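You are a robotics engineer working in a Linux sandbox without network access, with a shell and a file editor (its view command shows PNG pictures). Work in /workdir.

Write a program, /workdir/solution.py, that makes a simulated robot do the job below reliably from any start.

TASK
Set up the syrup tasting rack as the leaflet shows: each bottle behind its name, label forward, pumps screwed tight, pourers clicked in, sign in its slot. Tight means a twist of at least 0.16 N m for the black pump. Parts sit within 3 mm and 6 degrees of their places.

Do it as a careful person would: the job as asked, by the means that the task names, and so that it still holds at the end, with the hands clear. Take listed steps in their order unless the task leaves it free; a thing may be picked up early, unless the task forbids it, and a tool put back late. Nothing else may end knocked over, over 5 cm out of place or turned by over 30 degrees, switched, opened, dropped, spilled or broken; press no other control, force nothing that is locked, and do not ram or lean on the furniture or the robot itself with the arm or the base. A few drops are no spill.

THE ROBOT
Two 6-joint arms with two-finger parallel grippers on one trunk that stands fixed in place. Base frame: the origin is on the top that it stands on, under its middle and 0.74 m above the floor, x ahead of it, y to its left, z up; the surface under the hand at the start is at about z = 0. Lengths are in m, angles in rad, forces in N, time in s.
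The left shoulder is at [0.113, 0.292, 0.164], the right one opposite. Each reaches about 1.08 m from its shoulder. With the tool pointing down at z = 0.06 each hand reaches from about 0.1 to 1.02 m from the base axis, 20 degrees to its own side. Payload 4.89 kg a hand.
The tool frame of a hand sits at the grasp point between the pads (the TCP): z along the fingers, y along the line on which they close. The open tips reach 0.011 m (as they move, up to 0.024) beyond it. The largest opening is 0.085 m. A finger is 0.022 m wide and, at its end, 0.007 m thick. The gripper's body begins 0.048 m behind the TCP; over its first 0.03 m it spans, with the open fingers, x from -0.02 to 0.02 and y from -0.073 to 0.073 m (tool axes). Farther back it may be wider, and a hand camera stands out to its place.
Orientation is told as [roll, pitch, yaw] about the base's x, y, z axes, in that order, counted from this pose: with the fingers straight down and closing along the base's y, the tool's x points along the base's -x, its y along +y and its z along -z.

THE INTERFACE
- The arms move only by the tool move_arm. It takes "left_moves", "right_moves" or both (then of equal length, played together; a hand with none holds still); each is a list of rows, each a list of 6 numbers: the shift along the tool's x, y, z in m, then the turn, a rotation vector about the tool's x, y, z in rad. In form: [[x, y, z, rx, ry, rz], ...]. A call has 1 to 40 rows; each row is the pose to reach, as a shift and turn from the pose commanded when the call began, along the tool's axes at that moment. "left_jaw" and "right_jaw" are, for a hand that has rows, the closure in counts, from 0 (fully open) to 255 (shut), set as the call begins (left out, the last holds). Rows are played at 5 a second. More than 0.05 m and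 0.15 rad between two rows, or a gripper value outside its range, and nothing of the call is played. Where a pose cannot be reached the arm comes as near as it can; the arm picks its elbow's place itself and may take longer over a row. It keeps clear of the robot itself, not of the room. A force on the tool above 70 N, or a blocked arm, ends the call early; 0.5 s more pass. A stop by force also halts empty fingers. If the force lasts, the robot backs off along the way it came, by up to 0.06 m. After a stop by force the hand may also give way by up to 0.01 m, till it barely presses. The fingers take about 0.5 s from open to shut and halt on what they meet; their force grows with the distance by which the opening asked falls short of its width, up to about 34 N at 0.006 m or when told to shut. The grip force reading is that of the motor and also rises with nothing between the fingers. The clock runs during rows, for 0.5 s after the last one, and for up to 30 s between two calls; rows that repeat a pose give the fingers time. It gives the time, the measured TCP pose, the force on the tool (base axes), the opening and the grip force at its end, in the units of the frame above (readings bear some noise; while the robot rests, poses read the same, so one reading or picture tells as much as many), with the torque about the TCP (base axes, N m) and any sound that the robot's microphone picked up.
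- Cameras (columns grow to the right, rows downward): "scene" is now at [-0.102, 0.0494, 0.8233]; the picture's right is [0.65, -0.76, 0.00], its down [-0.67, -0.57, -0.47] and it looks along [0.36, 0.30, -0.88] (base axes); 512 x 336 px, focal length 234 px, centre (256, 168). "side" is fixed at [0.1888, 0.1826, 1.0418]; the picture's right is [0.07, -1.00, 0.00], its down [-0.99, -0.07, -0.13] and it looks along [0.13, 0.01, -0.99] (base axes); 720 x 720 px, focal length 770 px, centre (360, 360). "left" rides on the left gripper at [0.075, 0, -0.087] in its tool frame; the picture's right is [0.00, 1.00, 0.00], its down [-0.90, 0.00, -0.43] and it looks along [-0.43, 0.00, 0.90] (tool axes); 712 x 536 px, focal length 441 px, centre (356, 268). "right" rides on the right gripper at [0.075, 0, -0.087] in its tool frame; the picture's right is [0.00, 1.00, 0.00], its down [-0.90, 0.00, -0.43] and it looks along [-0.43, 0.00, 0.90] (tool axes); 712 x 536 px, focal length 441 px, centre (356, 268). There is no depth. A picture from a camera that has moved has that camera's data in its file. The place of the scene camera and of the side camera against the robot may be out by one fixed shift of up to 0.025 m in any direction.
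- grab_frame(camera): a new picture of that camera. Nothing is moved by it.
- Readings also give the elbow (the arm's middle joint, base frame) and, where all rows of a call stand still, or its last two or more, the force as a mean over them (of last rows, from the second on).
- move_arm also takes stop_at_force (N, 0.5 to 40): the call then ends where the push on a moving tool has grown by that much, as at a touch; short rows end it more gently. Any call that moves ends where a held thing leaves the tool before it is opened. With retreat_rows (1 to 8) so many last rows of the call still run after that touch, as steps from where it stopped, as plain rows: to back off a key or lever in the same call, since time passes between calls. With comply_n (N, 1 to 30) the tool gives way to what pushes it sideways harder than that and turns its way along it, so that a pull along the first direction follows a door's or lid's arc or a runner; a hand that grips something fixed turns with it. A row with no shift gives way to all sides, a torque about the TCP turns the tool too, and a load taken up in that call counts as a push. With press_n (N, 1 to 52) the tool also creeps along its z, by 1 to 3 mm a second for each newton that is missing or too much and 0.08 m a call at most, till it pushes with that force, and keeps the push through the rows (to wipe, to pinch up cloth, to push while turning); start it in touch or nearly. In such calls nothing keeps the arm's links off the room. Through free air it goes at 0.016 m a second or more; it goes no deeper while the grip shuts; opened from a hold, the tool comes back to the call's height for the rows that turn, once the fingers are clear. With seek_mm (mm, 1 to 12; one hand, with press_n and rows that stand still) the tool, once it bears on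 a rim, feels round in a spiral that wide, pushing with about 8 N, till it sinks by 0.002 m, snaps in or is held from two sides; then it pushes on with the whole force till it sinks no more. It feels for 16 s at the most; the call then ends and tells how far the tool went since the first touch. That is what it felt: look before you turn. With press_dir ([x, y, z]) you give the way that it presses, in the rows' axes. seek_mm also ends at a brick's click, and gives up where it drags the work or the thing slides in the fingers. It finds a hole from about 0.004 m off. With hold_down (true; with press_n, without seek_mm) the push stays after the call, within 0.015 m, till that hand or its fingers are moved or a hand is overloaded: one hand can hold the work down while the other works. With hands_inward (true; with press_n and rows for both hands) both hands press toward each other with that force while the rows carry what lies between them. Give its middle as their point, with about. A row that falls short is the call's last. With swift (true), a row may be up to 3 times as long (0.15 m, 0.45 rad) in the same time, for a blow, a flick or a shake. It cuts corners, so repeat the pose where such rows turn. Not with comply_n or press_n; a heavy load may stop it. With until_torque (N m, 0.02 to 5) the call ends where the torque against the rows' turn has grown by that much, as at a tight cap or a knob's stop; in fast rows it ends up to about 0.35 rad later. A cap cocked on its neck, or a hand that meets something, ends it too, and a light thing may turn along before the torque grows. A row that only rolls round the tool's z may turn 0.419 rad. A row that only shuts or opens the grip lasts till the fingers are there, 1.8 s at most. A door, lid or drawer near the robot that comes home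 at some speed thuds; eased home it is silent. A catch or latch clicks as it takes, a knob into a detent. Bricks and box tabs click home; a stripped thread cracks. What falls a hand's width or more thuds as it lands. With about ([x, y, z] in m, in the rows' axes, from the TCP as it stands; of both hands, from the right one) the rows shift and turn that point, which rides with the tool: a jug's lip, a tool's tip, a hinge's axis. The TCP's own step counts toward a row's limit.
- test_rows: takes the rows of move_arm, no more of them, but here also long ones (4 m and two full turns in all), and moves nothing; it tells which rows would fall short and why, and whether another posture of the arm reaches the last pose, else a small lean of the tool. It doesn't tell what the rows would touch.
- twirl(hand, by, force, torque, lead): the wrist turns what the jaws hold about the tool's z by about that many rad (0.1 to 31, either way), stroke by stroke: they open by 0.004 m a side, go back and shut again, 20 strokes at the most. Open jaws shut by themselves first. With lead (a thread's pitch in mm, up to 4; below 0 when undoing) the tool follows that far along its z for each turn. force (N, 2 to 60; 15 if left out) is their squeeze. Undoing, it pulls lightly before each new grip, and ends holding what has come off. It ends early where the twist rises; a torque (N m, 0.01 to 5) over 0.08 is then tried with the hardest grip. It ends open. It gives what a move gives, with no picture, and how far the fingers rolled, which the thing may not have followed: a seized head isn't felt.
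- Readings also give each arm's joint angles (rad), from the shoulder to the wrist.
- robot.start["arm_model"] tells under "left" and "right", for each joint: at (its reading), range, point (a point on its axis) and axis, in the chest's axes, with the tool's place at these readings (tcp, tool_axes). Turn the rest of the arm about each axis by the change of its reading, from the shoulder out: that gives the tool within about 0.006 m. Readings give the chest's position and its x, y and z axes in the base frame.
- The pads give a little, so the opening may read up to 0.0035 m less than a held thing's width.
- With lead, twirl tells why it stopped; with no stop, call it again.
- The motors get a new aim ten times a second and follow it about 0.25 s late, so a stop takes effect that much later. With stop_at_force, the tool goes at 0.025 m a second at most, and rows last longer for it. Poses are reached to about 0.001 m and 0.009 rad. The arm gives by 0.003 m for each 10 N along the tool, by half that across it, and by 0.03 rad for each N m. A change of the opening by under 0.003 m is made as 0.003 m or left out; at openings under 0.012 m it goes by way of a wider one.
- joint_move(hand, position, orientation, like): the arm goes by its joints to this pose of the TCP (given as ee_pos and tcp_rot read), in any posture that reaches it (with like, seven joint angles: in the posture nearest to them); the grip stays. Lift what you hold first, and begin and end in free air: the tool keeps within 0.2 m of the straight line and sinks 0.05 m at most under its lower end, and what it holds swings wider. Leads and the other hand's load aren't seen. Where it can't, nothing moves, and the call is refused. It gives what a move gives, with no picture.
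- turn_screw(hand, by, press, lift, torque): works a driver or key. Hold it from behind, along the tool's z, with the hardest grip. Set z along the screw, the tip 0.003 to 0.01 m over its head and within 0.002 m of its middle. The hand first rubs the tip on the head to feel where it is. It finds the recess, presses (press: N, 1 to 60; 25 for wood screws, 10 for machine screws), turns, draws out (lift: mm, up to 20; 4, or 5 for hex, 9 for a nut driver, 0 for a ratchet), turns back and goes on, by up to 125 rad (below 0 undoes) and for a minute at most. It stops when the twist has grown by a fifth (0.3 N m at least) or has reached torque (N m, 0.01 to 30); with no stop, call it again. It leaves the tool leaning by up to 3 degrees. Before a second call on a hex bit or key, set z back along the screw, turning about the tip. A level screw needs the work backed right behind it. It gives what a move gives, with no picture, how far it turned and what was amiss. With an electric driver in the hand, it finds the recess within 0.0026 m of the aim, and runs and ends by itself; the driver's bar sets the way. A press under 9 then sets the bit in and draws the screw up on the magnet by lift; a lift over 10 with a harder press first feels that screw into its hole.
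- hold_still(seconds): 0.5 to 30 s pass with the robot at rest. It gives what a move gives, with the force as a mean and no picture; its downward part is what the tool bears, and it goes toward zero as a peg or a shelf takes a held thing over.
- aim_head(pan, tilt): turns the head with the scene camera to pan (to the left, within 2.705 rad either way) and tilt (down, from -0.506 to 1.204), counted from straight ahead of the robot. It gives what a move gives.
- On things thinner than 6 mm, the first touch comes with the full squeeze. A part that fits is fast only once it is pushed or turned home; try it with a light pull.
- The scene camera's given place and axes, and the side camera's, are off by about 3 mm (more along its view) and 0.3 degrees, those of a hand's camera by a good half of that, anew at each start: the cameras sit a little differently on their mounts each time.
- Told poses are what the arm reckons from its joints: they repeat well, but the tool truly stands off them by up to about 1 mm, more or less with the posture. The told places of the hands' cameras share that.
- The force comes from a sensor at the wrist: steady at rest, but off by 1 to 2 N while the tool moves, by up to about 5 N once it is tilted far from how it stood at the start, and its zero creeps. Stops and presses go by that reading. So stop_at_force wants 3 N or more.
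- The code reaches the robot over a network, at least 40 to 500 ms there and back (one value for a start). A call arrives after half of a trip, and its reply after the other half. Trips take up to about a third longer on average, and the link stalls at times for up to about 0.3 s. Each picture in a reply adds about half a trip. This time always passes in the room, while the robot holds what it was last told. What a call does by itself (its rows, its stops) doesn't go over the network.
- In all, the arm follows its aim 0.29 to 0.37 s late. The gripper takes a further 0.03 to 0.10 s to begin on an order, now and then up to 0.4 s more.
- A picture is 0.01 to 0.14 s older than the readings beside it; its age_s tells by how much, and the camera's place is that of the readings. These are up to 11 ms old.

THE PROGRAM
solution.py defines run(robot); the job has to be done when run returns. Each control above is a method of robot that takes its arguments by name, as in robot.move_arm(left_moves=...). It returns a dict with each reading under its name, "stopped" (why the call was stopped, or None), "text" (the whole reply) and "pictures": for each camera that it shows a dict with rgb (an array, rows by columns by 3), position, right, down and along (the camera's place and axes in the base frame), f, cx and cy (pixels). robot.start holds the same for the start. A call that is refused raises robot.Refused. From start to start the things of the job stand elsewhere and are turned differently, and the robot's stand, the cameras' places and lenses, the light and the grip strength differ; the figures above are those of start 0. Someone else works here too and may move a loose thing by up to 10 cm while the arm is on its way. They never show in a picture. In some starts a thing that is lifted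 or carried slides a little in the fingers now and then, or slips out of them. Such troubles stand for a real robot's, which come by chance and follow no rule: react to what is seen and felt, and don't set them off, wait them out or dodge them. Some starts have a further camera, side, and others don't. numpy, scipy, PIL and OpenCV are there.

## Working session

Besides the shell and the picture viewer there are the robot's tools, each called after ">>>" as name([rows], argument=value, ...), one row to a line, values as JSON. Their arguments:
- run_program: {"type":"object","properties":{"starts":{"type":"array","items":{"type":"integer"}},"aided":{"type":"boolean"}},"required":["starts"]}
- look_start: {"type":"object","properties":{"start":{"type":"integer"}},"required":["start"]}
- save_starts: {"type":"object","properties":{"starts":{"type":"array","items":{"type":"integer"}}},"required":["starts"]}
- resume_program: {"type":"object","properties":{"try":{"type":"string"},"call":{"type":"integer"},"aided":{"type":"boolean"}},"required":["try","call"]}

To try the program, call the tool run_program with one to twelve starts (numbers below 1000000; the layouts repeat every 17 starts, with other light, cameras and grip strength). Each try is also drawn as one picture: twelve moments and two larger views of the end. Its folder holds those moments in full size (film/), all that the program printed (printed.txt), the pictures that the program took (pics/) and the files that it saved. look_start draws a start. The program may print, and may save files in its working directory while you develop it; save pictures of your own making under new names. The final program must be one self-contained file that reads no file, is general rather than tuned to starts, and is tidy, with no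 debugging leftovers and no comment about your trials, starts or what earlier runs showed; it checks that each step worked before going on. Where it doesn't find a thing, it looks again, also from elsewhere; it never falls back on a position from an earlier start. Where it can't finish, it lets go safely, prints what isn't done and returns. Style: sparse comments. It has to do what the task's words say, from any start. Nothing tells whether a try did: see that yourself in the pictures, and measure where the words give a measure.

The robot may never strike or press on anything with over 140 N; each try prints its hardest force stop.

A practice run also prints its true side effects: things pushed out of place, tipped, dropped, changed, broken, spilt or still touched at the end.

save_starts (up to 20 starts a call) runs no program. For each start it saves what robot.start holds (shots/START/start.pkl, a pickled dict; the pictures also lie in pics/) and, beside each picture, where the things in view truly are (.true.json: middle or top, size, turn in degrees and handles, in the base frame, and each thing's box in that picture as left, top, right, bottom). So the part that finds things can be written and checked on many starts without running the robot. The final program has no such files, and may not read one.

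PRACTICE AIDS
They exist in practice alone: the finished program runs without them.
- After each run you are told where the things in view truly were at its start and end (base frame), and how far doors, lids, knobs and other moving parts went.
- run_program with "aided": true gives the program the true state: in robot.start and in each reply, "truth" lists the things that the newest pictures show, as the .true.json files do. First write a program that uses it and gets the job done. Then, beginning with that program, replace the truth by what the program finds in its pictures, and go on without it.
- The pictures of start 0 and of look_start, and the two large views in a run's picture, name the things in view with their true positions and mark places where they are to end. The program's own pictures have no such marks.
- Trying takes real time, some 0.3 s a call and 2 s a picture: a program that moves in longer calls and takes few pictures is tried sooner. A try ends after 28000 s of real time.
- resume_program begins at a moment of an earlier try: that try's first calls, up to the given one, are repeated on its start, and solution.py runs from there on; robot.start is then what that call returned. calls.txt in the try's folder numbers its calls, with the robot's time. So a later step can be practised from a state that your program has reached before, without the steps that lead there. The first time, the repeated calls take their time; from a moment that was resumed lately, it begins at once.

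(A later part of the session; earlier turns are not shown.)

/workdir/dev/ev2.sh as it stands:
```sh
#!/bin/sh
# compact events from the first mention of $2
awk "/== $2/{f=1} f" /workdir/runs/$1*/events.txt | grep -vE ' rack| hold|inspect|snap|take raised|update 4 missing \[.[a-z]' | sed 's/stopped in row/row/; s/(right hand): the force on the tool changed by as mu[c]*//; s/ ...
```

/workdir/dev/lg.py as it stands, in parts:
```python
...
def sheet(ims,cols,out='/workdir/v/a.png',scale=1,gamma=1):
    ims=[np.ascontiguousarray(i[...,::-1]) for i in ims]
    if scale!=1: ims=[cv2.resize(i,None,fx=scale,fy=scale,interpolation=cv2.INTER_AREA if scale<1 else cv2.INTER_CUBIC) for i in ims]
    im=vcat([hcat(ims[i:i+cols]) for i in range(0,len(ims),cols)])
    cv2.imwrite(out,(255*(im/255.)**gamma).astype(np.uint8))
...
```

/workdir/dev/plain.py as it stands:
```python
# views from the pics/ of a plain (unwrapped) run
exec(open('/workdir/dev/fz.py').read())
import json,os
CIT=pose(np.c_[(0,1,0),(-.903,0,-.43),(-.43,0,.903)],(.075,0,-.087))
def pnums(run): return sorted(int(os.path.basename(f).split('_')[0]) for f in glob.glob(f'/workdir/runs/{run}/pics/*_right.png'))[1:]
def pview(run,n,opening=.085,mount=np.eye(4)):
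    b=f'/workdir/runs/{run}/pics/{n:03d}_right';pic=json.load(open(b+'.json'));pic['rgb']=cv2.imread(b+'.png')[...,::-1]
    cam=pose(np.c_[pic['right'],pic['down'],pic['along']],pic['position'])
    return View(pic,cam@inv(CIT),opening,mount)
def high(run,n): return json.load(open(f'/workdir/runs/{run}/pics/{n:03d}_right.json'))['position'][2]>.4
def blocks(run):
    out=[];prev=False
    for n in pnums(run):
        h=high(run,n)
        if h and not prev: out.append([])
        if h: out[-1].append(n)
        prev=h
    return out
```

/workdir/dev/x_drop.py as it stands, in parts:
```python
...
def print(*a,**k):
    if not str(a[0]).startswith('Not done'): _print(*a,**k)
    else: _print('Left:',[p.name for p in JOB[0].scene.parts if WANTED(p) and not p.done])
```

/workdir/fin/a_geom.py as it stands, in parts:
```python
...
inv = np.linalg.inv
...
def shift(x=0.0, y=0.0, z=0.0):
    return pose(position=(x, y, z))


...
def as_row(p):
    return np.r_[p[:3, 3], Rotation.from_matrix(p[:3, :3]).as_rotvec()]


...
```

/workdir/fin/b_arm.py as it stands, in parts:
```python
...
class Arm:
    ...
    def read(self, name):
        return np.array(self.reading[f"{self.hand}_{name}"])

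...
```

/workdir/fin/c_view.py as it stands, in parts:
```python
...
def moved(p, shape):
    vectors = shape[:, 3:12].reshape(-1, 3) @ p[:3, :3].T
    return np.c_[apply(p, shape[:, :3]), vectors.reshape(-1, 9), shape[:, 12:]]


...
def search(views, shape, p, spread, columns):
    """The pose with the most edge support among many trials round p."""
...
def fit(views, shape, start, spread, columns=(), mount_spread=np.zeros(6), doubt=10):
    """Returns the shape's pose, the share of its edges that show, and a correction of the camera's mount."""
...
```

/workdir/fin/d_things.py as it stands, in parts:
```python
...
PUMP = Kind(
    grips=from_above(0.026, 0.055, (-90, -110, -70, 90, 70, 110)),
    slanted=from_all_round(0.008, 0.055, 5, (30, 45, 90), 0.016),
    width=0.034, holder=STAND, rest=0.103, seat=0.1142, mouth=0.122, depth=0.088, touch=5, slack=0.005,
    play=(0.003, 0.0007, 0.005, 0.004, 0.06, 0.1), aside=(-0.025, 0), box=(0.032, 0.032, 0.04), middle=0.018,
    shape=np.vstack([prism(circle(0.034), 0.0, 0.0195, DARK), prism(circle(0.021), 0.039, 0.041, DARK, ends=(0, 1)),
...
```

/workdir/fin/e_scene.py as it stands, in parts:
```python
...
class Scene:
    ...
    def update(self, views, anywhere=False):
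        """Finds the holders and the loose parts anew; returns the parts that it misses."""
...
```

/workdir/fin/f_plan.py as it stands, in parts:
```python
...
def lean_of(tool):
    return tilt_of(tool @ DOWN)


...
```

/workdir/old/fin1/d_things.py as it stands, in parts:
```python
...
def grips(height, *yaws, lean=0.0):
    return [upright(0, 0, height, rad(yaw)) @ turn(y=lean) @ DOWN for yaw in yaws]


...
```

>>> run_program(starts=[220,221,222,223,224,225,226,227], aided=true)

```text
start 220: the program ran to its end; ended at 431 s after 259 calls; force stops 0; side effects: none; picture: runs/039_start220/film.png
truly, at the start (base frame, m): tasting rack middle [0.19, 0.221, 0.02], turned -124.0 degrees; rose sample bottle middle [0.438, 0.268, 0.056], turned -149.0 degrees; mint sample bottle middle [0.49, 0.142, 0.056], turned -152.0 degrees; mango sample bottle middle [0.379, 0.223, 0.056], turned -46.0 degrees; blueberry sample bottle middle [0.492, 0.384, 0.056], turned -109.0 degrees; caramel sample bottle middle [0.557, 0.208, 0.056], turned -132.0 degrees; tasting sign middle [0.162, -0.016, 0.061], turned -148.0 degrees; black pump middle [0.399, 0.017, 0.084], turned 44.0 degrees; black pump middle [0.35, -0.03, 0.084], turned 44.0 degrees; black pump middle [0.301, -0.078, 0.084], turned 44.0 degrees; steel pourer middle [0.295, 0.141, 0.045], turned -133.0 degrees; steel pourer middle [0.25, 0.093, 0.045], turned -133.0 degrees; pump stand middle [0.34, -0.02, 0.052], turned -46.0 degrees; leaflet middle [0.62, -0.031, 0.133], turned -135.0 degrees; pourer block middle [0.274, 0.116, 0.013], turned -133.0 degrees; sign rest middle [0.162, -0.016, 0.013], turned -148.0 degrees
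truly, at the end (base frame, m): tasting rack middle [0.19, 0.221, 0.02], turned -124.0 degrees; rose sample bottle middle [0.29, 0.37, 0.066], turned -123.0 degrees; mint sample bottle middle [0.25, 0.311, 0.066], turned -123.0 degrees; mango sample bottle middle [0.21, 0.251, 0.066], turned -123.0 degrees; blueberry sample bottle middle [0.17, 0.191, 0.066], turned -124.0 degrees; caramel sample bottle middle [0.131, 0.131, 0.066], turned -123.0 degrees; tasting sign middle [0.162, -0.016, 0.061], turned -148.0 degrees; black pump middle [0.399, 0.017, 0.084], turned 44.0 degrees; black pump middle [0.35, -0.03, 0.084], turned 44.0 degrees; black pump middle [0.301, -0.078, 0.084], turned 44.0 degrees; steel pourer middle [0.295, 0.141, 0.045], turned -133.0 degrees; steel pourer middle [0.25, 0.093, 0.045], turned -133.0 degrees; pourer block middle [0.274, 0.116, 0.013], turned -133.0 degrees; pump stand middle [0.34, -0.02, 0.052], turned -46.0 degrees; sign rest middle [0.162, -0.016, 0.013], turned -148.0 degrees; leaflet middle [0.62, -0.031, 0.133], turned -135.0 degrees
mango: injected
blueberry: injected
Left: []
JUDGE xy rose pump 357.0, yaw rose pump 168, z/unseen [('rose pump', -2), ('mango pump', -2), ('caramel pump', -2), ('mint pourer', -97), ('blueberry pourer', -97), ('sign', -4)]
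t 428.5 calls 257 pics 49 failed lowers 0

start 221: the program ran to its end; ended at 490 s after 299 calls; force stops 0; side effects: none; picture: runs/039_start221/film.png
truly, at the start (base frame, m): tasting rack middle [0.226, 0.233, 0.02], turned -101.0 degrees; rose sample bottle middle [0.357, 0.316, 0.056], turned -80.0 degrees; mint sample bottle middle [0.477, 0.304, 0.056], turned -97.0 degrees; mango sample bottle middle [0.358, 0.238, 0.056], turned -81.0 degrees; blueberry sample bottle middle [0.365, 0.443, 0.056], turned -67.0 degrees; caramel sample bottle middle [0.454, 0.414, 0.056], turned -100.0 degrees; tasting sign middle [0.275, -0.076, 0.061], turned -108.0 degrees; black pump middle [0.518, 0.203, 0.084], turned 77.0 degrees; black pump middle [0.503, 0.137, 0.084], turned 77.0 degrees; black pump middle [0.488, 0.07, 0.084], turned 77.0 degrees; steel pourer middle [0.358, 0.151, 0.045], turned -73.0 degrees; steel pourer middle [0.377, 0.087, 0.045], turned -73.0 degrees; pump stand middle [0.489, 0.14, 0.052], turned -13.0 degrees; pourer block middle [0.369, 0.119, 0.013], turned -73.0 degrees; sign rest middle [0.275, -0.076, 0.013], turned -108.0 degrees; leaflet middle [0.698, 0.268, 0.133], turned -88.0 degrees
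truly, at the end (base frame, m): tasting rack middle [0.226, 0.233, 0.02], turned -101.0 degrees; rose sample bottle middle [0.26, 0.411, 0.066], turned -101.0 degrees; mint sample bottle middle [0.246, 0.339, 0.066], turned -101.0 degrees; mango sample bottle middle [0.233, 0.268, 0.066], turned -101.0 degrees; blueberry sample bottle middle [0.22, 0.198, 0.066], turned -101.0 degrees; caramel sample bottle middle [0.206, 0.127, 0.066], turned -101.0 degrees; tasting sign middle [0.275, -0.076, 0.061], turned -108.0 degrees; black pump middle [0.518, 0.203, 0.084], turned 77.0 degrees; black pump middle [0.503, 0.137, 0.084], turned 77.0 degrees; black pump middle [0.488, 0.07, 0.084], turned 77.0 degrees; steel pourer middle [0.358, 0.151, 0.045], turned -73.0 degrees; steel pourer middle [0.377, 0.087, 0.045], turned -73.0 degrees; pourer block middle [0.369, 0.119, 0.013], turned -73.0 degrees; pump stand middle [0.489, 0.14, 0.052], turned -13.0 degrees; sign rest middle [0.275, -0.076, 0.013], turned -108.0 degrees; leaflet middle [0.698, 0.268, 0.133], turned -88.0 degrees
mint: injected
caramel: injected
Left: []
JUDGE xy rose pump 317.8, yaw rose pump 178, z/unseen [('rose pump', -2), ('mango pump', -2), ('caramel pump', -2), ('mint pourer', -97), ('blueberry pourer', -97), ('sign', -4)]
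t 487.6 calls 297 pics 56 failed lowers 0

start 222: the program ran to its end; ended at 728 s after 361 calls; force stops 0; side effects: none; picture: runs/039_start222/film.png
truly, at the start (base frame, m): tasting rack middle [0.211, 0.255, 0.02], turned -135.0 degrees; rose sample bottle middle [0.409, 0.263, 0.056], turned -91.0 degrees; mint sample bottle middle [0.442, 0.114, 0.056], turned -51.0 degrees; mango sample bottle middle [0.338, 0.209, 0.056], turned -126.0 degrees; blueberry sample bottle middle [0.456, 0.36, 0.056], turned -112.0 degrees; caramel sample bottle middle [0.497, 0.229, 0.056], turned -161.0 degrees; tasting sign middle [0.141, -0.005, 0.061], turned -144.0 degrees; black pump middle [0.309, -0.007, 0.084], turned 43.0 degrees; black pump middle [0.258, -0.053, 0.084], turned 43.0 degrees; black pump middle [0.208, -0.099, 0.084], turned 43.0 degrees; steel pourer middle [0.282, 0.137, 0.045], turned -143.0 degrees; steel pourer middle [0.23, 0.098, 0.045], turned -143.0 degrees; pump stand middle [0.249, -0.042, 0.052], turned -47.0 degrees; pourer block middle [0.257, 0.116, 0.013], turned -143.0 degrees; leaflet middle [0.652, 0.078, 0.133], turned -143.0 degrees; sign rest middle [0.141, -0.005, 0.013], turned -144.0 degrees
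truly, at the end (base frame, m): tasting rack middle [0.211, 0.255, 0.02], turned -135.0 degrees; rose sample bottle middle [0.338, 0.383, 0.066], turned -135.0 degrees; mint sample bottle middle [0.287, 0.332, 0.066], turned -135.0 degrees; mango sample bottle middle [0.237, 0.281, 0.066], turned -135.0 degrees; blueberry sample bottle middle [0.186, 0.23, 0.066], turned -135.0 degrees; caramel sample bottle middle [0.135, 0.179, 0.066], turned -135.0 degrees; tasting sign middle [0.141, -0.005, 0.061], turned -144.0 degrees; black pump middle [0.309, -0.007, 0.084], turned 43.0 degrees; black pump middle [0.258, -0.053, 0.084], turned 43.0 degrees; black pump middle [0.208, -0.099, 0.084], turned 43.0 degrees; steel pourer middle [0.282, 0.137, 0.045], turned -143.0 degrees; steel pourer middle [0.23, 0.098, 0.045], turned -143.0 degrees; pourer block middle [0.257, 0.116, 0.013], turned -143.0 degrees; pump stand middle [0.249, -0.042, 0.052], turned -47.0 degrees; leaflet middle [0.652, 0.078, 0.133], turned -143.0 degrees; sign rest middle [0.141, -0.005, 0.013], turned -144.0 degrees
rose: injected
caramel: injected
Left: []
JUDGE xy rose pump 381.0, yaw rose pump 178, z/unseen [('rose pump', -2), ('mango pump', -2), ('caramel pump', -2), ('mint pourer', -97), ('blueberry pourer', -97), ('sign', -4)]
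t 725.4 calls 359 pics 76 failed lowers 0

start 223: the program ran to its end; ended at 1829 s after 759 calls; force stops 0; side effects: none; picture: runs/039_start223/film.png
truly, at the start (base frame, m): tasting rack middle [0.211, 0.207, 0.02], turned -136.0 degrees; rose sample bottle middle [0.413, 0.25, 0.056], turned -127.0 degrees; mint sample bottle middle [0.463, 0.146, 0.056], turned -122.0 degrees; mango sample bottle middle [0.377, 0.183, 0.056], turned -127.0 degrees; blueberry sample bottle middle [0.464, 0.372, 0.056], turned -88.0 degrees; caramel sample bottle middle [0.522, 0.08, 0.056], turned -141.0 degrees; tasting sign middle [0.169, 0.01, 0.061], turned -134.0 degrees; black pump middle [0.387, 0.045, 0.084], turned 32.0 degrees; black pump middle [0.329, 0.008, 0.084], turned 32.0 degrees; black pump middle [0.272, -0.028, 0.084], turned 32.0 degrees; steel pourer middle [0.277, 0.15, 0.045], turned -128.0 degrees; steel pourer middle [0.236, 0.098, 0.045], turned -128.0 degrees; leaflet middle [0.664, 0.015, 0.133], turned -135.0 degrees; pump stand middle [0.322, 0.02, 0.052], turned -58.0 degrees; pourer block middle [0.258, 0.124, 0.013], turned -128.0 degrees
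truly, at the end (base frame, m): tasting rack middle [0.211, 0.207, 0.02], turned -136.0 degrees; rose sample bottle middle [0.34, 0.333, 0.066], turned -136.0 degrees; mint sample bottle middle [0.288, 0.283, 0.066], turned -136.0 degrees; mango sample bottle middle [0.236, 0.233, 0.066], turned -136.0 degrees; blueberry sample bottle middle [0.566, 0.495, 0.025], turned 46.0 degrees; caramel sample bottle middle [0.133, 0.133, 0.066], turned -136.0 degrees; tasting sign middle [0.169, 0.01, 0.061], turned -134.0 degrees; black pump middle [0.387, 0.045, 0.084], turned 32.0 degrees; black pump middle [0.329, 0.008, 0.084], turned 32.0 degrees; black pump middle [0.272, -0.028, 0.084], turned 32.0 degrees; steel pourer middle [0.277, 0.15, 0.045], turned -128.0 degrees; steel pourer middle [0.236, 0.098, 0.045], turned -128.0 degrees; pourer block middle [0.258, 0.124, 0.013], turned -128.0 degrees; pump stand middle [0.322, 0.02, 0.052], turned -58.0 degrees; sign rest middle [0.169, 0.01, 0.013], turned -134.0 degrees; leaflet middle [0.664, 0.015, 0.133], turned -135.0 degrees
mint: injected
blueberry: injected
blueberry: the hand cannot get at it
blueberry: a place is out of reach
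blueberry: the hand cannot get at it
blueberry: a place is out of reach
blueberry: the hand cannot get at it
blueberry: the hand cannot get at it
blueberry: a place is out of reach
blueberry: the hand cannot get at it
blueberry: the hand cannot get at it
blueberry: the hand cannot get at it
blueberry: the hand cannot get at it
blueberry: the hand cannot get at it
blueberry: the hand cannot get at it
blueberry: the hand cannot get at it
blueberry: the hand cannot get at it
Left: ['blueberry']
JUDGE xy blueberry 493.0, yaw blueberry 178, z/unseen [('blueberry', -41), ('rose pump', -2), ('mango pump', -2), ('caramel pump', -2), ('mint pourer', -97), ('blueberry pourer', -97), ('sign', -4)]
t 1825.4 calls 757 pics 205 failed lowers 0

start 224: the program ran to its end; ended at 454 s after 292 calls; force stops 0; side effects: none; picture: runs/039_start224/film.png
truly, at the start (base frame, m): tasting rack middle [0.2, 0.259, 0.02], turned -132.0 degrees; rose sample bottle middle [0.42, 0.262, 0.056], turned -152.0 degrees; mint sample bottle middle [0.475, 0.137, 0.056], turned 107.0 degrees; mango sample bottle middle [0.347, 0.225, 0.056], turned -130.0 degrees; blueberry sample bottle middle [0.471, 0.347, 0.056], turned -141.0 degrees; caramel sample bottle middle [0.561, 0.268, 0.056], turned -138.0 degrees; tasting sign middle [0.171, 0.009, 0.061], turned -148.0 degrees; black pump middle [0.413, 0.061, 0.084], turned 42.0 degrees; black pump middle [0.362, 0.016, 0.084], turned 42.0 degrees; black pump middle [0.311, -0.029, 0.084], turned 42.0 degrees; steel pourer middle [0.28, 0.14, 0.045], turned -131.0 degrees; steel pourer middle [0.237, 0.091, 0.045], turned -131.0 degrees; pump stand middle [0.353, 0.027, 0.052], turned -48.0 degrees; leaflet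 middle [0.614, 0.005, 0.133], turned -143.0 degrees; pourer block middle [0.26, 0.115, 0.013], turned -131.0 degrees; sign rest middle [0.171, 0.009, 0.013], turned -148.0 degrees
truly, at the end (base frame, m): tasting rack middle [0.2, 0.259, 0.02], turned -132.0 degrees; rose sample bottle middle [0.319, 0.393, 0.066], turned -132.0 degrees; mint sample bottle middle [0.272, 0.341, 0.066], turned -131.0 degrees; mango sample bottle middle [0.223, 0.286, 0.066], turned -132.0 degrees; blueberry sample bottle middle [0.176, 0.233, 0.066], turned -132.0 degrees; caramel sample bottle middle [0.128, 0.178, 0.066], turned -132.0 degrees; tasting sign middle [0.171, 0.009, 0.061], turned -148.0 degrees; black pump middle [0.413, 0.061, 0.084], turned 42.0 degrees; black pump middle [0.362, 0.016, 0.084], turned 42.0 degrees; black pump middle [0.311, -0.029, 0.084], turned 42.0 degrees; steel pourer middle [0.28, 0.14, 0.045], turned -131.0 degrees; steel pourer middle [0.237, 0.091, 0.045], turned -131.0 degrees; pourer block middle [0.26, 0.115, 0.013], turned -131.0 degrees; pump stand middle [0.353, 0.027, 0.052], turned -48.0 degrees; sign rest middle [0.171, 0.009, 0.013], turned -148.0 degrees; leaflet middle [0.614, 0.005, 0.133], turned -143.0 degrees
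mango: injected
blueberry: stopped in row 4 (right hand): the held thing left the tool; the commanded pose is now the measured one
mango: stopped in row 4 (right hand): the held thing left the tool; the commanded pose is now the measured one
blueberry: injected
Left: []
JUDGE xy rose pump 332.0, yaw rose pump 174, z/unseen [('rose pump', -2), ('mango pump', -2), ('caramel pump', -2), ('mint pourer', -97), ('blueberry pourer', -97), ('sign', -4)]
t 452.3 calls 290 pics 59 failed lowers 0

start 225: the program ran to its end; ended at 1358 s after 689 calls; force stops 0; side effects: none; picture: runs/039_start225/film.png
truly, at the start (base frame, m): tasting rack middle [0.179, 0.306, 0.02], turned -141.0 degrees; rose sample bottle middle [0.395, 0.309, 0.056], turned -123.0 degrees; mint sample bottle middle [0.424, 0.195, 0.056], turned -131.0 degrees; mango sample bottle middle [0.348, 0.228, 0.056], turned -152.0 degrees; blueberry sample bottle middle [0.426, 0.394, 0.056], turned -107.0 degrees; caramel sample bottle middle [0.493, 0.142, 0.056], turned -151.0 degrees; tasting sign middle [0.113, 0.044, 0.061], turned -146.0 degrees; black pump middle [0.39, 0.04, 0.084], turned 15.0 degrees; black pump middle [0.324, 0.022, 0.084], turned 15.0 degrees; black pump middle [0.258, 0.005, 0.084], turned 15.0 degrees; steel pourer middle [0.234, 0.202, 0.045], turned -127.0 degrees; steel pourer middle [0.194, 0.149, 0.045], turned -127.0 degrees; leaflet middle [0.629, 0.053, 0.133], turned -136.0 degrees; pump stand middle [0.321, 0.036, 0.052], turned -75.0 degrees; pourer block middle [0.215, 0.175, 0.013], turned -127.0 degrees; sign rest middle [0.113, 0.044, 0.013], turned -146.0 degrees
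truly, at the end (base frame, m): tasting rack middle [0.179, 0.306, 0.02], turned -141.0 degrees; rose sample bottle middle [0.318, 0.419, 0.066], turned -141.0 degrees; mint sample bottle middle [0.262, 0.374, 0.066], turned -141.0 degrees; mango sample bottle middle [0.206, 0.328, 0.066], turned -141.0 degrees; blueberry sample bottle middle [0.151, 0.283, 0.066], turned -141.0 degrees; caramel sample bottle middle [0.094, 0.237, 0.066], turned -141.0 degrees; tasting sign middle [0.113, 0.044, 0.061], turned -146.0 degrees; black pump middle [0.39, 0.039, 0.084], turned 15.0 degrees; black pump middle [0.324, 0.022, 0.084], turned 15.0 degrees; black pump middle [0.258, 0.004, 0.084], turned 15.0 degrees; steel pourer middle [0.234, 0.202, 0.045], turned -127.0 degrees; steel pourer middle [0.194, 0.149, 0.045], turned -127.0 degrees; pump stand middle [0.32, 0.036, 0.052], turned -75.0 degrees; pourer block middle [0.215, 0.175, 0.013], turned -127.0 degrees; leaflet middle [0.629, 0.053, 0.133], turned -136.0 degrees; sign rest middle [0.113, 0.044, 0.013], turned -146.0 degrees
mint: injected
rose: injected
rose: stopped in row 4 (right hand): the held thing left the tool; the commanded pose is now the measured one
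rose: stopped in row 4 (right hand): the held thing left the tool; the commanded pose is now the measured one
Left: []
JUDGE xy rose pump 372.9, yaw rose pump 156, z/unseen [('rose pump', -2), ('mango pump', -2), ('caramel pump', -2), ('mint pourer', -97), ('blueberry pourer', -97), ('sign', -4)]
t 1356.2 calls 687 pics 151 failed lowers 0

start 226: the program ran to its end; ended at 376 s after 220 calls; force stops 0; side effects: none; picture: runs/039_start226/film.png
truly, at the start (base frame, m): tasting rack middle [0.194, 0.216, 0.02], turned -131.0 degrees; rose sample bottle middle [0.371, 0.194, 0.056], turned 142.0 degrees; mint sample bottle middle [0.412, 0.082, 0.056], turned -141.0 degrees; mango sample bottle middle [0.28, 0.152, 0.056], turned -145.0 degrees; blueberry sample bottle middle [0.436, 0.313, 0.056], turned -141.0 degrees; caramel sample bottle middle [0.468, 0.155, 0.056], turned -157.0 degrees; tasting sign middle [0.117, -0.061, 0.061], turned -126.0 degrees; black pump middle [0.34, 0.026, 0.084], turned 45.0 degrees; black pump middle [0.292, -0.022, 0.084], turned 45.0 degrees; black pump middle [0.244, -0.07, 0.084], turned 45.0 degrees; steel pourer middle [0.229, 0.078, 0.045], turned -135.0 degrees; steel pourer middle [0.182, 0.032, 0.045], turned -135.0 degrees; leaflet middle [0.561, -0.017, 0.133], turned -136.0 degrees; pump stand middle [0.282, -0.012, 0.052], turned -45.0 degrees; pourer block middle [0.207, 0.054, 0.013], turned -135.0 degrees
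truly, at the end (base frame, m): tasting rack middle [0.194, 0.216, 0.02], turned -131.0 degrees; rose sample bottle middle [0.311, 0.352, 0.066], turned -131.0 degrees; mint sample bottle middle [0.265, 0.298, 0.066], turned -131.0 degrees; mango sample bottle middle [0.218, 0.244, 0.066], turned -131.0 degrees; blueberry sample bottle middle [0.17, 0.189, 0.066], turned -131.0 degrees; caramel sample bottle middle [0.123, 0.136, 0.066], turned -131.0 degrees; tasting sign middle [0.117, -0.061, 0.061], turned -126.0 degrees; black pump middle [0.34, 0.026, 0.084], turned 45.0 degrees; black pump middle [0.292, -0.022, 0.084], turned 45.0 degrees; black pump middle [0.244, -0.07, 0.084], turned 45.0 degrees; steel pourer middle [0.229, 0.078, 0.045], turned -135.0 degrees; steel pourer middle [0.182, 0.032, 0.045], turned -135.0 degrees; pump stand middle [0.282, -0.012, 0.052], turned -45.0 degrees; pourer block middle [0.207, 0.054, 0.013], turned -135.0 degrees; leaflet middle [0.561, -0.017, 0.133], turned -136.0 degrees
rose: injected
blueberry: injected
Left: []
JUDGE xy rose pump 316.5, yaw rose pump 176, z/unseen [('rose pump', -2), ('mango pump', -2), ('caramel pump', -2), ('mint pourer', -97), ('blueberry pourer', -97), ('sign', -4)]
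t 373.6 calls 218 pics 42 failed lowers 0

start 227: the program ran to its end; ended at 758 s after 398 calls; force stops 0; side effects: none; picture: runs/039_start227/film.png
truly, at the start (base frame, m): tasting rack middle [0.192, 0.228, 0.02], turned -122.0 degrees; rose sample bottle middle [0.415, 0.255, 0.056], turned -126.0 degrees; mint sample bottle middle [0.446, 0.13, 0.056], turned -162.0 degrees; mango sample bottle middle [0.361, 0.188, 0.056], turned -138.0 degrees; blueberry sample bottle middle [0.509, 0.357, 0.056], turned -150.0 degrees; caramel sample bottle middle [0.517, 0.246, 0.056], turned -132.0 degrees; tasting sign middle [0.174, 0.001, 0.061], turned -135.0 degrees; black pump middle [0.382, -0.008, 0.084], turned 36.0 degrees; black pump middle [0.327, -0.048, 0.084], turned 36.0 degrees; black pump middle [0.271, -0.088, 0.084], turned 36.0 degrees; steel pourer middle [0.297, 0.128, 0.045], turned -129.0 degrees; steel pourer middle [0.256, 0.077, 0.045], turned -129.0 degrees; leaflet middle [0.621, -0.001, 0.133], turned -135.0 degrees; pump stand middle [0.318, -0.037, 0.052], turned -54.0 degrees; pourer block middle [0.278, 0.101, 0.013], turned -129.0 degrees
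truly, at the end (base frame, m): tasting rack middle [0.192, 0.228, 0.02], turned -122.0 degrees; rose sample bottle middle [0.287, 0.381, 0.066], turned -122.0 degrees; mint sample bottle middle [0.248, 0.32, 0.066], turned -122.0 degrees; mango sample bottle middle [0.211, 0.259, 0.066], turned -122.0 degrees; blueberry sample bottle middle [0.173, 0.197, 0.066], turned -122.0 degrees; caramel sample bottle middle [0.134, 0.137, 0.066], turned -122.0 degrees; tasting sign middle [0.174, 0.001, 0.061], turned -135.0 degrees; black pump middle [0.382, -0.008, 0.084], turned 36.0 degrees; black pump middle [0.327, -0.048, 0.084], turned 36.0 degrees; black pump middle [0.271, -0.088, 0.084], turned 36.0 degrees; steel pourer middle [0.297, 0.128, 0.045], turned -129.0 degrees; steel pourer middle [0.256, 0.077, 0.045], turned -129.0 degrees; pourer block middle [0.278, 0.101, 0.013], turned -129.0 degrees; pump stand middle [0.318, -0.037, 0.052], turned -54.0 degrees; sign rest middle [0.174, 0.001, 0.013], turned -135.0 degrees; leaflet middle [0.621, -0.001, 0.133], turned -135.0 degrees
rose: injected
caramel: injected
Left: []
JUDGE xy rose pump 387.1, yaw rose pump 158, z/unseen [('rose pump', -2), ('mango pump', -2), ('caramel pump', -2), ('mint pourer', -97), ('blueberry pourer', -97), ('sign', -4)]
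t 755.9 calls 396 pics 83 failed lowers 0
```

```bash
cd /workdir; cat > dev/t_207.py <<'EOF'
exec(open('/workdir/dev/plain.py').read())
run='035_start207';B=blocks(run);print(B)
for n in pnums(run):
    if not high(run,n):
        v=pview(run,n);print(n,(v.tool[:3,3]*1000).round().astype(int),int(np.degrees(lean_of(v.tool))),end='; ')
EOF
python dev/t_207.py
```

```text
[[10, 13, 17, 22, 26, 30], [60, 64, 67, 72, 76, 79], [310, 313, 316, 321, 324, 327, 331, 334, 337, 342, 346, 349, 352], [552, 555, 558, 562, 565, 568]]
35 [474 137 200] 0; 41 [475 137 201] 1; 45 [474 137 119] 0; 84 [344 225 201] 1; 88 [344 226 118] 1; 97 [222 286 173] 1; 105 [223 286 200] 1; 111 [418 262 200] 0; 114 [418 262 118] 0; 124 [318 394 174] 0; 131 [318 393 200] 1; 137 [559 267 201] 1; 141 [559 268 119] 0; 150 [126 180 172] 0; 157 [127 178 201] 0; 163 [469 347 199] 0; 166 [469 347 118] 1; 175 [175 233 173] 1; 183 [175 233 200] 1; 190 [466 135 200] 0; 195 [467 135 201] 0; 199 [467 137 119] 0; 209 [270 340 173] 0; 216 [269 340 200] 1; 222 [300 -19 201] 0; 225 [300 -18 130] 0; 235 [299 408 244] 1; 241 [304 407 240] 1; 247 [302 409 234] 0; 254 [299 410 231] 1; 260 [300 410 231] 0; 266 [299 409 231] 0; 273 [300 410 229] 1; 279 [301 411 230] 0; 357 [402  72 200] 0; 360 [402  72 129] 0; 369 [203 302 244] 1; 377 [222 287 201] 1; 438 [223 286 201] 0; 444 [351  27 200] 1; 447 [351  27 129] 1; 456 [300 408 244] 1; 464 [319 395 201] 1; 524 [319 393 201] 1; 529 [ 338 -202  139] 45; 535 [ 326 -201  126] 44; 572 [126 179 200] 1; 585 [127 179 200] 0; 643 [127 178 201] 1; 648 [233  92 161] 1; 653 [237  89 160] 0; 656 [238  90  51] 1; 664 [272 340 182] 1; 677 [271 340 198] 1; 682 [280 140 160] 1; 685 [281 139  50] 1; 693 [176 232 182] 1; 704 [174 232 199] 1; 709 [169   8 200] 1; 712 [170   9 113] 1; 721 [ 86 114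 170] 1; 727 [ 87 115 174] 1; 734 [ 76 123 200] 0; 
```

```bash
cd /workdir && cat > dev/t_207.py <<'EOF'
exec(open('/workdir/dev/plain.py').read())
run='035_start207'
sheet([cv2.imread(f'runs/{run}/pics/{n}_right.png')[150:,170:540,::-1] for n in (235,241,247,254,279,369)],3,scale=1.1)
EOF
python dev/t_207.py; sed -n 255,290p runs/035_start207/calls.txt | tr '\n' ';'
```

```text
255 368.1 s move_arm;256 369.6 s move_arm;257 370.4 s move_arm;258 372.2 s move_arm;259 373.0 s move_arm;260 374.5 s move_arm;261 375.3 s move_arm;262 376.8 s move_arm;263 377.6 s move_arm;264 379.1 s move_arm;265 380.0 s move_arm;266 381.5 s move_arm;267 382.9 s move_arm;268 383.8 s move_arm;269 384.8 s move_arm;270 385.9 s move_arm;271 388.7 s move_arm;272 389.8 s hold_still;273 390.1 s grab_frame;274 392.4 s move_arm;275 393.4 s hold_still;276 393.6 s grab_frame;277 395.9 s move_arm;278 397.0 s hold_still;279 397.1 s grab_frame;280 402.2 s move_arm;281 406.0 s move_arm;282 407.1 s hold_still;283 407.4 s grab_frame;284 409.6 s move_arm;285 410.7 s hold_still;286 410.8 s grab_frame;287 413.1 s move_arm;288 414.2 s hold_still;289 414.2 s grab_frame;290 423.0 s move_arm;
```

View /workdir/v/a.png

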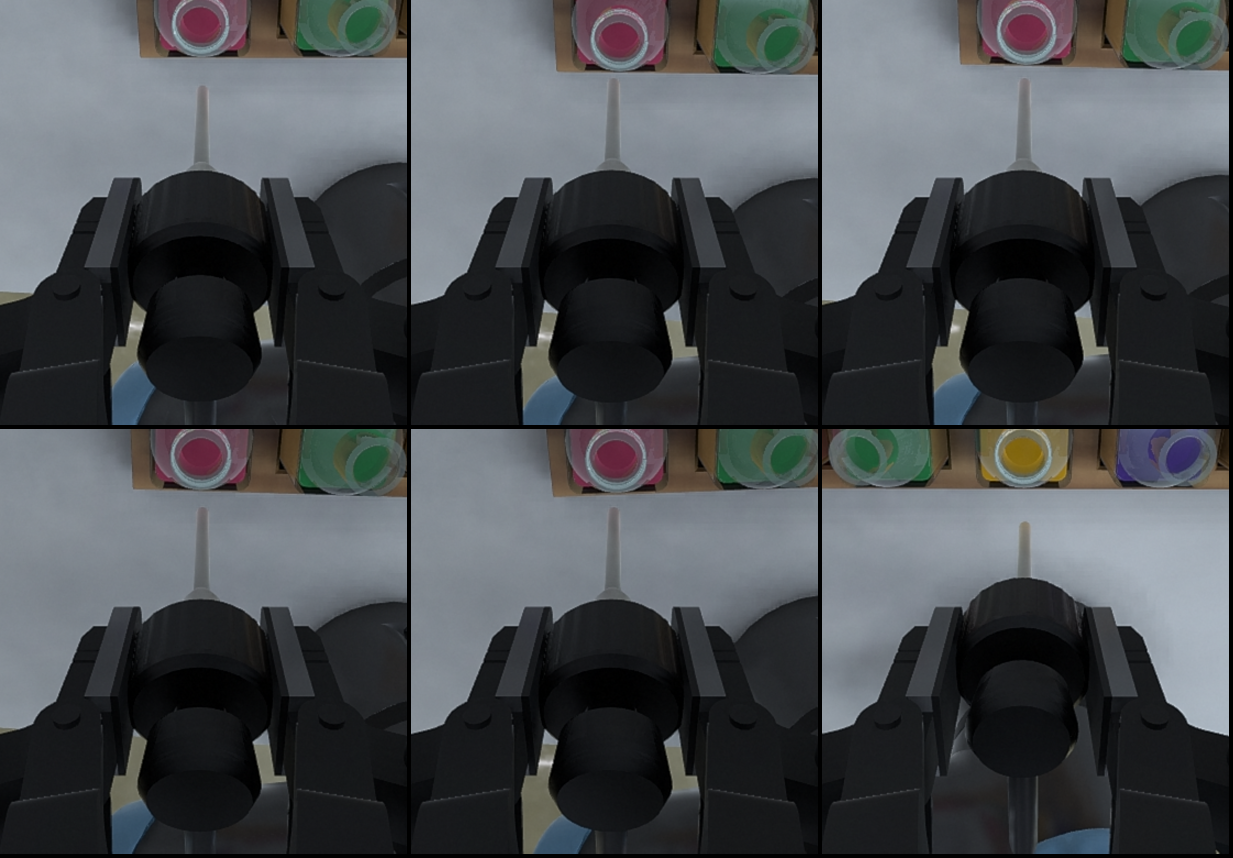

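```bash
cd /workdir && cat >> dev/plain.py <<'EOF'
def callof(run):
    C=[int(l.split()[0]) for l in open(f'/workdir/runs/{run}/calls.txt') if 'grab_frame' in l];return dict(zip(pnums(run),C))
EOF
cat > dev/t_207.py <<'EOF'
exec(open('/workdir/dev/plain.py').read())
run='035_start207';C=callof(run);print({n:C[n] for n in (225,235,241,247,254,260,266,273,279,310)})
B=blocks(run);sc=Scene();sc.update([pview(run,n) for n in B[0]])
part=sc.parts[5];g=PUMP.grips[0].tool;shape=moved(inv(g),part.hanging);hold=g
for n in (235,241,247,254,260,266,273,279,369):
    if n==369: hold=g
    v=pview(run,n,.034,sc.mount);o=''
    R=[fit([v],shape,s,PUMP.play,())[:2] for s in (v.tool@inv(hold)@g,v.tool)];t,sh=max(R,key=lambda r:r[1]);hold=inv(t@inv(g))@v.tool
    r=as_row(inv(v.tool)@t);o+='now %s %s %.2f'%(r[:3]*1000,np.degrees(r[3:]),sh)
    R=[fit([v],shape,v.tool@shift(x,0,z),PUMP.play,())[:2] for z in (0,-.008,-.016,-.024) for x in (-.004,0,.004)];t,sh=max(R,key=lambda r:r[1])
    r=as_row(inv(v.tool)@t);o+='  multi %s %s %.2f'%(r[:3]*1000,np.degrees(r[3:]),sh)
    print(n,o)
EOF
python dev/t_207.py; sed -n 196,254p runs/035_start207/calls.txt | awk '{printf "%s %s %s;", $1,$2,substr($4,1,4)}'
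```

```text
{225: 193, 235: 202, 241: 208, 247: 214, 254: 220, 260: 226, 266: 232, 273: 238, 279: 244, 310: 273}
235 now [-5.2 -0.5 -2.4] [ 0.1 -1.2  0. ] 0.48  multi [  1.   -0.4 -13. ] [ 0.1 -1.8  1.5] 0.62
241 now [-5.5 -0.5 -2.8] [0.  1.  0.1] 0.48  multi [  1.1  -0.3 -13.3] [ 0.1 -1.   1.8] 0.62
247 now [-5.4 -0.5 -2.9] [0.1 0.9 0.2] 0.47  multi [  1.   -0.3 -13.2] [ 0.1 -0.9  1.8] 0.62
254 now [-5.4 -0.5 -3.1] [0.1 1.  0.2] 0.48  multi [  1.5  -0.4 -13.6] [ 0.1 -1.8 -2.9] 0.62
260 now [-5.4 -0.5 -2.9] [0.1 0.9 0.3] 0.47  multi [  1.4  -0.3 -13.6] [ 0.1 -1.7  1.9] 0.62
266 now [-5.4 -0.4 -2.8] [0.1 0.5 0.3] 0.47  multi [  1.4  -0.3 -13.6] [ 0.1 -1.7  1.9] 0.62
273 now [-5.4 -0.4 -3.1] [0.  1.3 0.2] 0.48  multi [  1.   -0.3 -13.2] [ 0.1 -1.   1.8] 0.62
279 now [ -0.2  -0.4 -12.3] [0.1 0.9 5.7] 0.63  multi [  1.9  -0.3 -13.9] [-0.  -2.5  6.6] 0.66
369 now [-0.7 -0.4  0.6] [-0.1 -0.4  0.5] 0.67  multi [-0.7 -0.4  0.6] [-0.1 -0.4  0.5] 0.67
196 303.7 move;197 304.8 move;198 309.9 move;199 312.1 move;200 313.0 move;201 314.1 hold;202 314.1 grab;203 315.2 move;204 317.9 move;205 318.7 move;206 319.7 move;207 320.8 hold;208 320.9 grab;209 321.9 move;210 323.2 move;211 324.1 move;212 325.1 move;213 326.1 hold;214 326.2 grab;215 327.2 move;216 328.4 move;217 329.3 move;218 330.1 move;219 331.2 hold;220 331.3 grab;221 332.2 move;222 333.4 move;223 334.3 move;224 335.1 move;225 336.2 hold;226 336.5 grab;227 337.4 move;228 338.7 move;229 339.5 move;230 340.4 move;231 341.4 hold;232 341.5 grab;233 342.6 move;234 343.8 move;235 344.6 move;236 345.5 move;237 346.6 hold;238 346.8 grab;239 347.7 move;240 349.0 move;241 349.8 move;242 350.7 move;243 351.8 hold;244 351.8 grab;245 352.8 move;246 354.0 move;247 354.9 move;248 355.9 hold;249 357.0 move;250 362.0 move;251 363.9 move;252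 364.9 move;253 365.8 move;254 367.3 move;
```

```bash
cd /workdir; dev/ev2.sh 039_start225 rose 70 | grep -vE "recheck True|lower|row [789] \[" ; dev/ev2.sh 039_start224 mango 70 | grep -E "==|left|DROP"
```

```text
 206.9 == rose call 130
 253.8 DROP rose [394.7 309.1 175.5]
 320.0 update 4 missing [] fallen [('rose', ([350.8, 278.2, 24.8]), ([-0.4, -0.9, -0. ])), ('mint', ([349.3, 177.8, 24.5]), ([-0.6, -0.8, 0. ]))] pic 
 320.0 == blueberry call 183
 381.2 == mint call 205
 381.2 plan grip [ 0. 11.6 31.9 -80.2 80.2 61.5] lean 17 17 goal [453.4 131.8 27.6] 89
 391.4 recheck False [-1. 55.4 54.1 -1.5 90. ] pic 46
 391.4 plan grip [ 0. 12. 52. -69.3 69.3 69.3] lean 1 1 goal [521.7 120. 25.5] 89
 492.1 update 4 missing [] fallen [('rose', ([351.2, 278. , 24.2]), ([-0.4, -0.9, 0. ])), ('mint', ([520.6, 120.8, 24.2]), ([-0.8, 0.6, -0. ]))] pic 6
 492.1 == rose call 272
 492.1 plan grip [ -12. 0. 52. -127.3 0. 127.3] lean 0 0 goal [342.3 169.4 25.2] 89
 535.6 call 281 move_arm row 4 (right hand): the held thing left the tool; the comma [] [329. 232.3 180.9] [0.5, -0.1, 0.1]
 609.6 update 4 missing [] fallen [('rose', ([330.7, 274.9, 24.6]), ([-0.4, -0.9, 0. ])), ('mint', ([520.1, 120.5, 23.8]), ([-0.8, 0.6, -0. ]))] pic 7
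 609.6 == mint call 328
 609.6 plan grip [ 0. 8.5 60.5 -35.2 -35.2 -84.9] lean 45 45 goal [458.6 268.1 0. ] 0
 733.8 update 4 missing [] fallen [('rose', ([331.1, 274.8, 24.7]), ([-0.4, -0.9, -0. ]))] pic 86
 733.8 == mint call 383
 801.0 == rose call 406
 801.0 plan grip [ -12. 0. 52. -127.3 0. 127.3] lean 0 0 goal [422.6 148.3 25.3] 90
 908.2 update 4 missing [] fallen [('rose', ([421.4, 145.5, 25.1]), ([-0.1, 1. , -0. ]))] pic 104
 908.2 == rose call 468
 908.2 plan grip [ 0. 8.5 60.5 -35.2 -35.2 -84.9] lean 45 45 goal [458.6 268.1 0. ] 0
1000.4 update 4 missing [] fallen [] pic 111
1000.4 == rose call 506
1018.2 call 517 move_arm row 4 (right hand): the held thing left the tool; the comma [] [458.3 269.3 255.4] [-0.7, -0.4, -0.2]
1091.3 update 4 missing [] fallen [('rose', ([466.5, 239.5, 32.4]), ([ 0.2, -1. , -0. ]))] pic 126
1091.3 == rose call 563
1091.3 plan grip [ -8.5 8.5 52. -35.2 -84.9 -35.2] lean 0 0 goal [484. 241.3 32.5] 90
1221.0 update 4 missing [] fallen [('rose', ([483.1, 241.5, 32.2]), ([-0.7, 0.7, 0. ]))] pic 139
1221.0 == rose call 621
1221.0 plan grip [ 6. 6. 60.5 -52.4 -21.7 -126.5] lean 44 45 goal [458.6 268.1 0. ] 0
1314.3 update 4 missing [] fallen [] pic 146
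1314.3 == rose call 660
 93.4 == mango call 52
 109.6 DROP mango [345.6 225.3 223.2]
 145.7 == rose call 90
 182.6 == caramel call 112
 214.6 == blueberry call 135
 229.8 call 146 move_arm row 4 (right hand): the held thing left the tool; the comma [] [469.7 347.4 158. ] [-1.2, 0.5, 0.4]
 265.8 == mango call 170
 285.5 call 180 move_arm row 4 (right hand): the held thing left the tool; the comma [] [353.6 200.3 157.4] [-0.5, 0.7, 0.2]
 320.9 == blueberry call 204
 343.2 DROP blueberry [469.4 341.6 255.1]
 378.7 == mango call 240
 414.4 == blueberry call 262
```

```bash
cd /workdir && cat > dev/t_slides.py <<'EOF'
import glob,re,numpy as np
R={}
for f in sorted(glob.glob('/workdir/runs/0[23]*/events.txt')):
    run=f.split('/')[-2]
    if int(run[:3])<29: continue
    cur=None;first=False;o=[];n=0
    for l in open(f):
        m=re.search(r'== (.*) call',l)
        if m: cur=m.group(1);first=True
        if 'left the' in l and 'call' in l: o.append('%s OUT'%cur)
        m=re.search(r' hold \[(.*?)\]',l)
        if m and first:
            first=False;v=np.array(m.group(1).split(),float)
            if abs(v[2])>2.2 or abs(v[0])>2.5 or abs(v[5])>5: o.append('%s x%.0f z%.0f r%.0f'%(cur,v[0],v[2],v[5]))
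    if o: print(run[:3],run[-3:],int(run[-3:])%17,'; '.join(o))
EOF
python dev/t_slides.py
```

```text
029 149 13 caramel x-2 z3 r-0; mint pourer x1 z-1 r-9
029 150 14 caramel x-1 z2 r-0
029 151 15 mango OUT; rose pump x1 z-7 r-0; mint pourer x0 z1 r-10
029 154 1 caramel x-1 z4 r0
029 165 12 rose x-1 z4 r0; rose pump x-1 z-2 r-0
030 155 2 mint x-1 z4 r-0; rose OUT
030 157 4 mango x-0 z7 r-0; rose OUT
030 158 5 caramel x-2 z3 r-0
030 160 7 mint x-0 z3 r-0; caramel x-0 z2 r0; blueberry x0 z3 r-0
031 161 8 blueberry OUT; caramel pump x-0 z-6 r0
031 162 9 mint x-1 z8 r0; caramel x-1 z2 r-0; caramel pump x-4 z-1 r2
031 164 11 mango x1 z6 r-0; blueberry pourer x-1 z-1 r-14; blueberry pourer x-3 z0 r-4
032 170 0 rose x-1 z5 r0
032 171 1 caramel x-2 z4 r-0; mango pump x-0 z-4 r1
032 172 2 mint x-1 z6 r-0; caramel pump x-0 z-6 r-0
032 174 4 caramel OUT; mint x-0 z3 r0; caramel pump x-0 z-4 r-1; blueberry pourer x0 z2 r-2
032 175 5 caramel x-1 z2 r0; caramel pump x-1 z-6 r-0; mint pourer OUT
032 177 7 caramel x-1 z7 r-0
032 179 9 caramel x2 z7 r0; blueberry x-0 z4 r0
033 183 13 caramel x-2 z4 r0
033 184 14 caramel x-1 z2 r-0; blueberry x-0 z7 r-0; mango pump x-1 z-5 r1
034 188 1 mint x1 z4 r-0; caramel x-1 z3 r0
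034 189 2 mint pourer x-0 z-3 r4; mint pourer x-1 z3 r-2; mint pourer x-1 z4 r-0; mint pourer x-1 z4 r-0
034 190 3 blueberry x-0 z3 r0
034 192 5 caramel x-2 z3 r-0; blueberry pourer x1 z-3 r2; mint pourer x-1 z3 r0; mint pourer x-1 z5 r0
036 209 5 mint x-1 z8 r0; caramel x-1 z2 r0; rose pump x1 z-5 r1; caramel pump x-1 z-5 r-0
037 209 5 caramel x-3 z5 r-0
038 209 5 rose x-0 z2 r-4; caramel x-2 z4 r-0; mango x-0 z9 r-0
039 220 16 rose x0 z3 r-0; caramel x-1 z12 r-0
039 222 1 mango x-1 z3 r-0; blueberry x-0 z7 r-0
039 223 2 caramel x-1 z3 r-0; mango x-0 z5 r-0
039 224 3 rose x-0 z3 r0; blueberry OUT; mango OUT
039 225 4 caramel x-0 z7 r-0; rose OUT; rose OUT; rose x-0 z10 r-0
039 226 5 mint x-0 z10 r-0; blueberry x-0 z4 r0
039 227 6 mint x-1 z6 r-0
```

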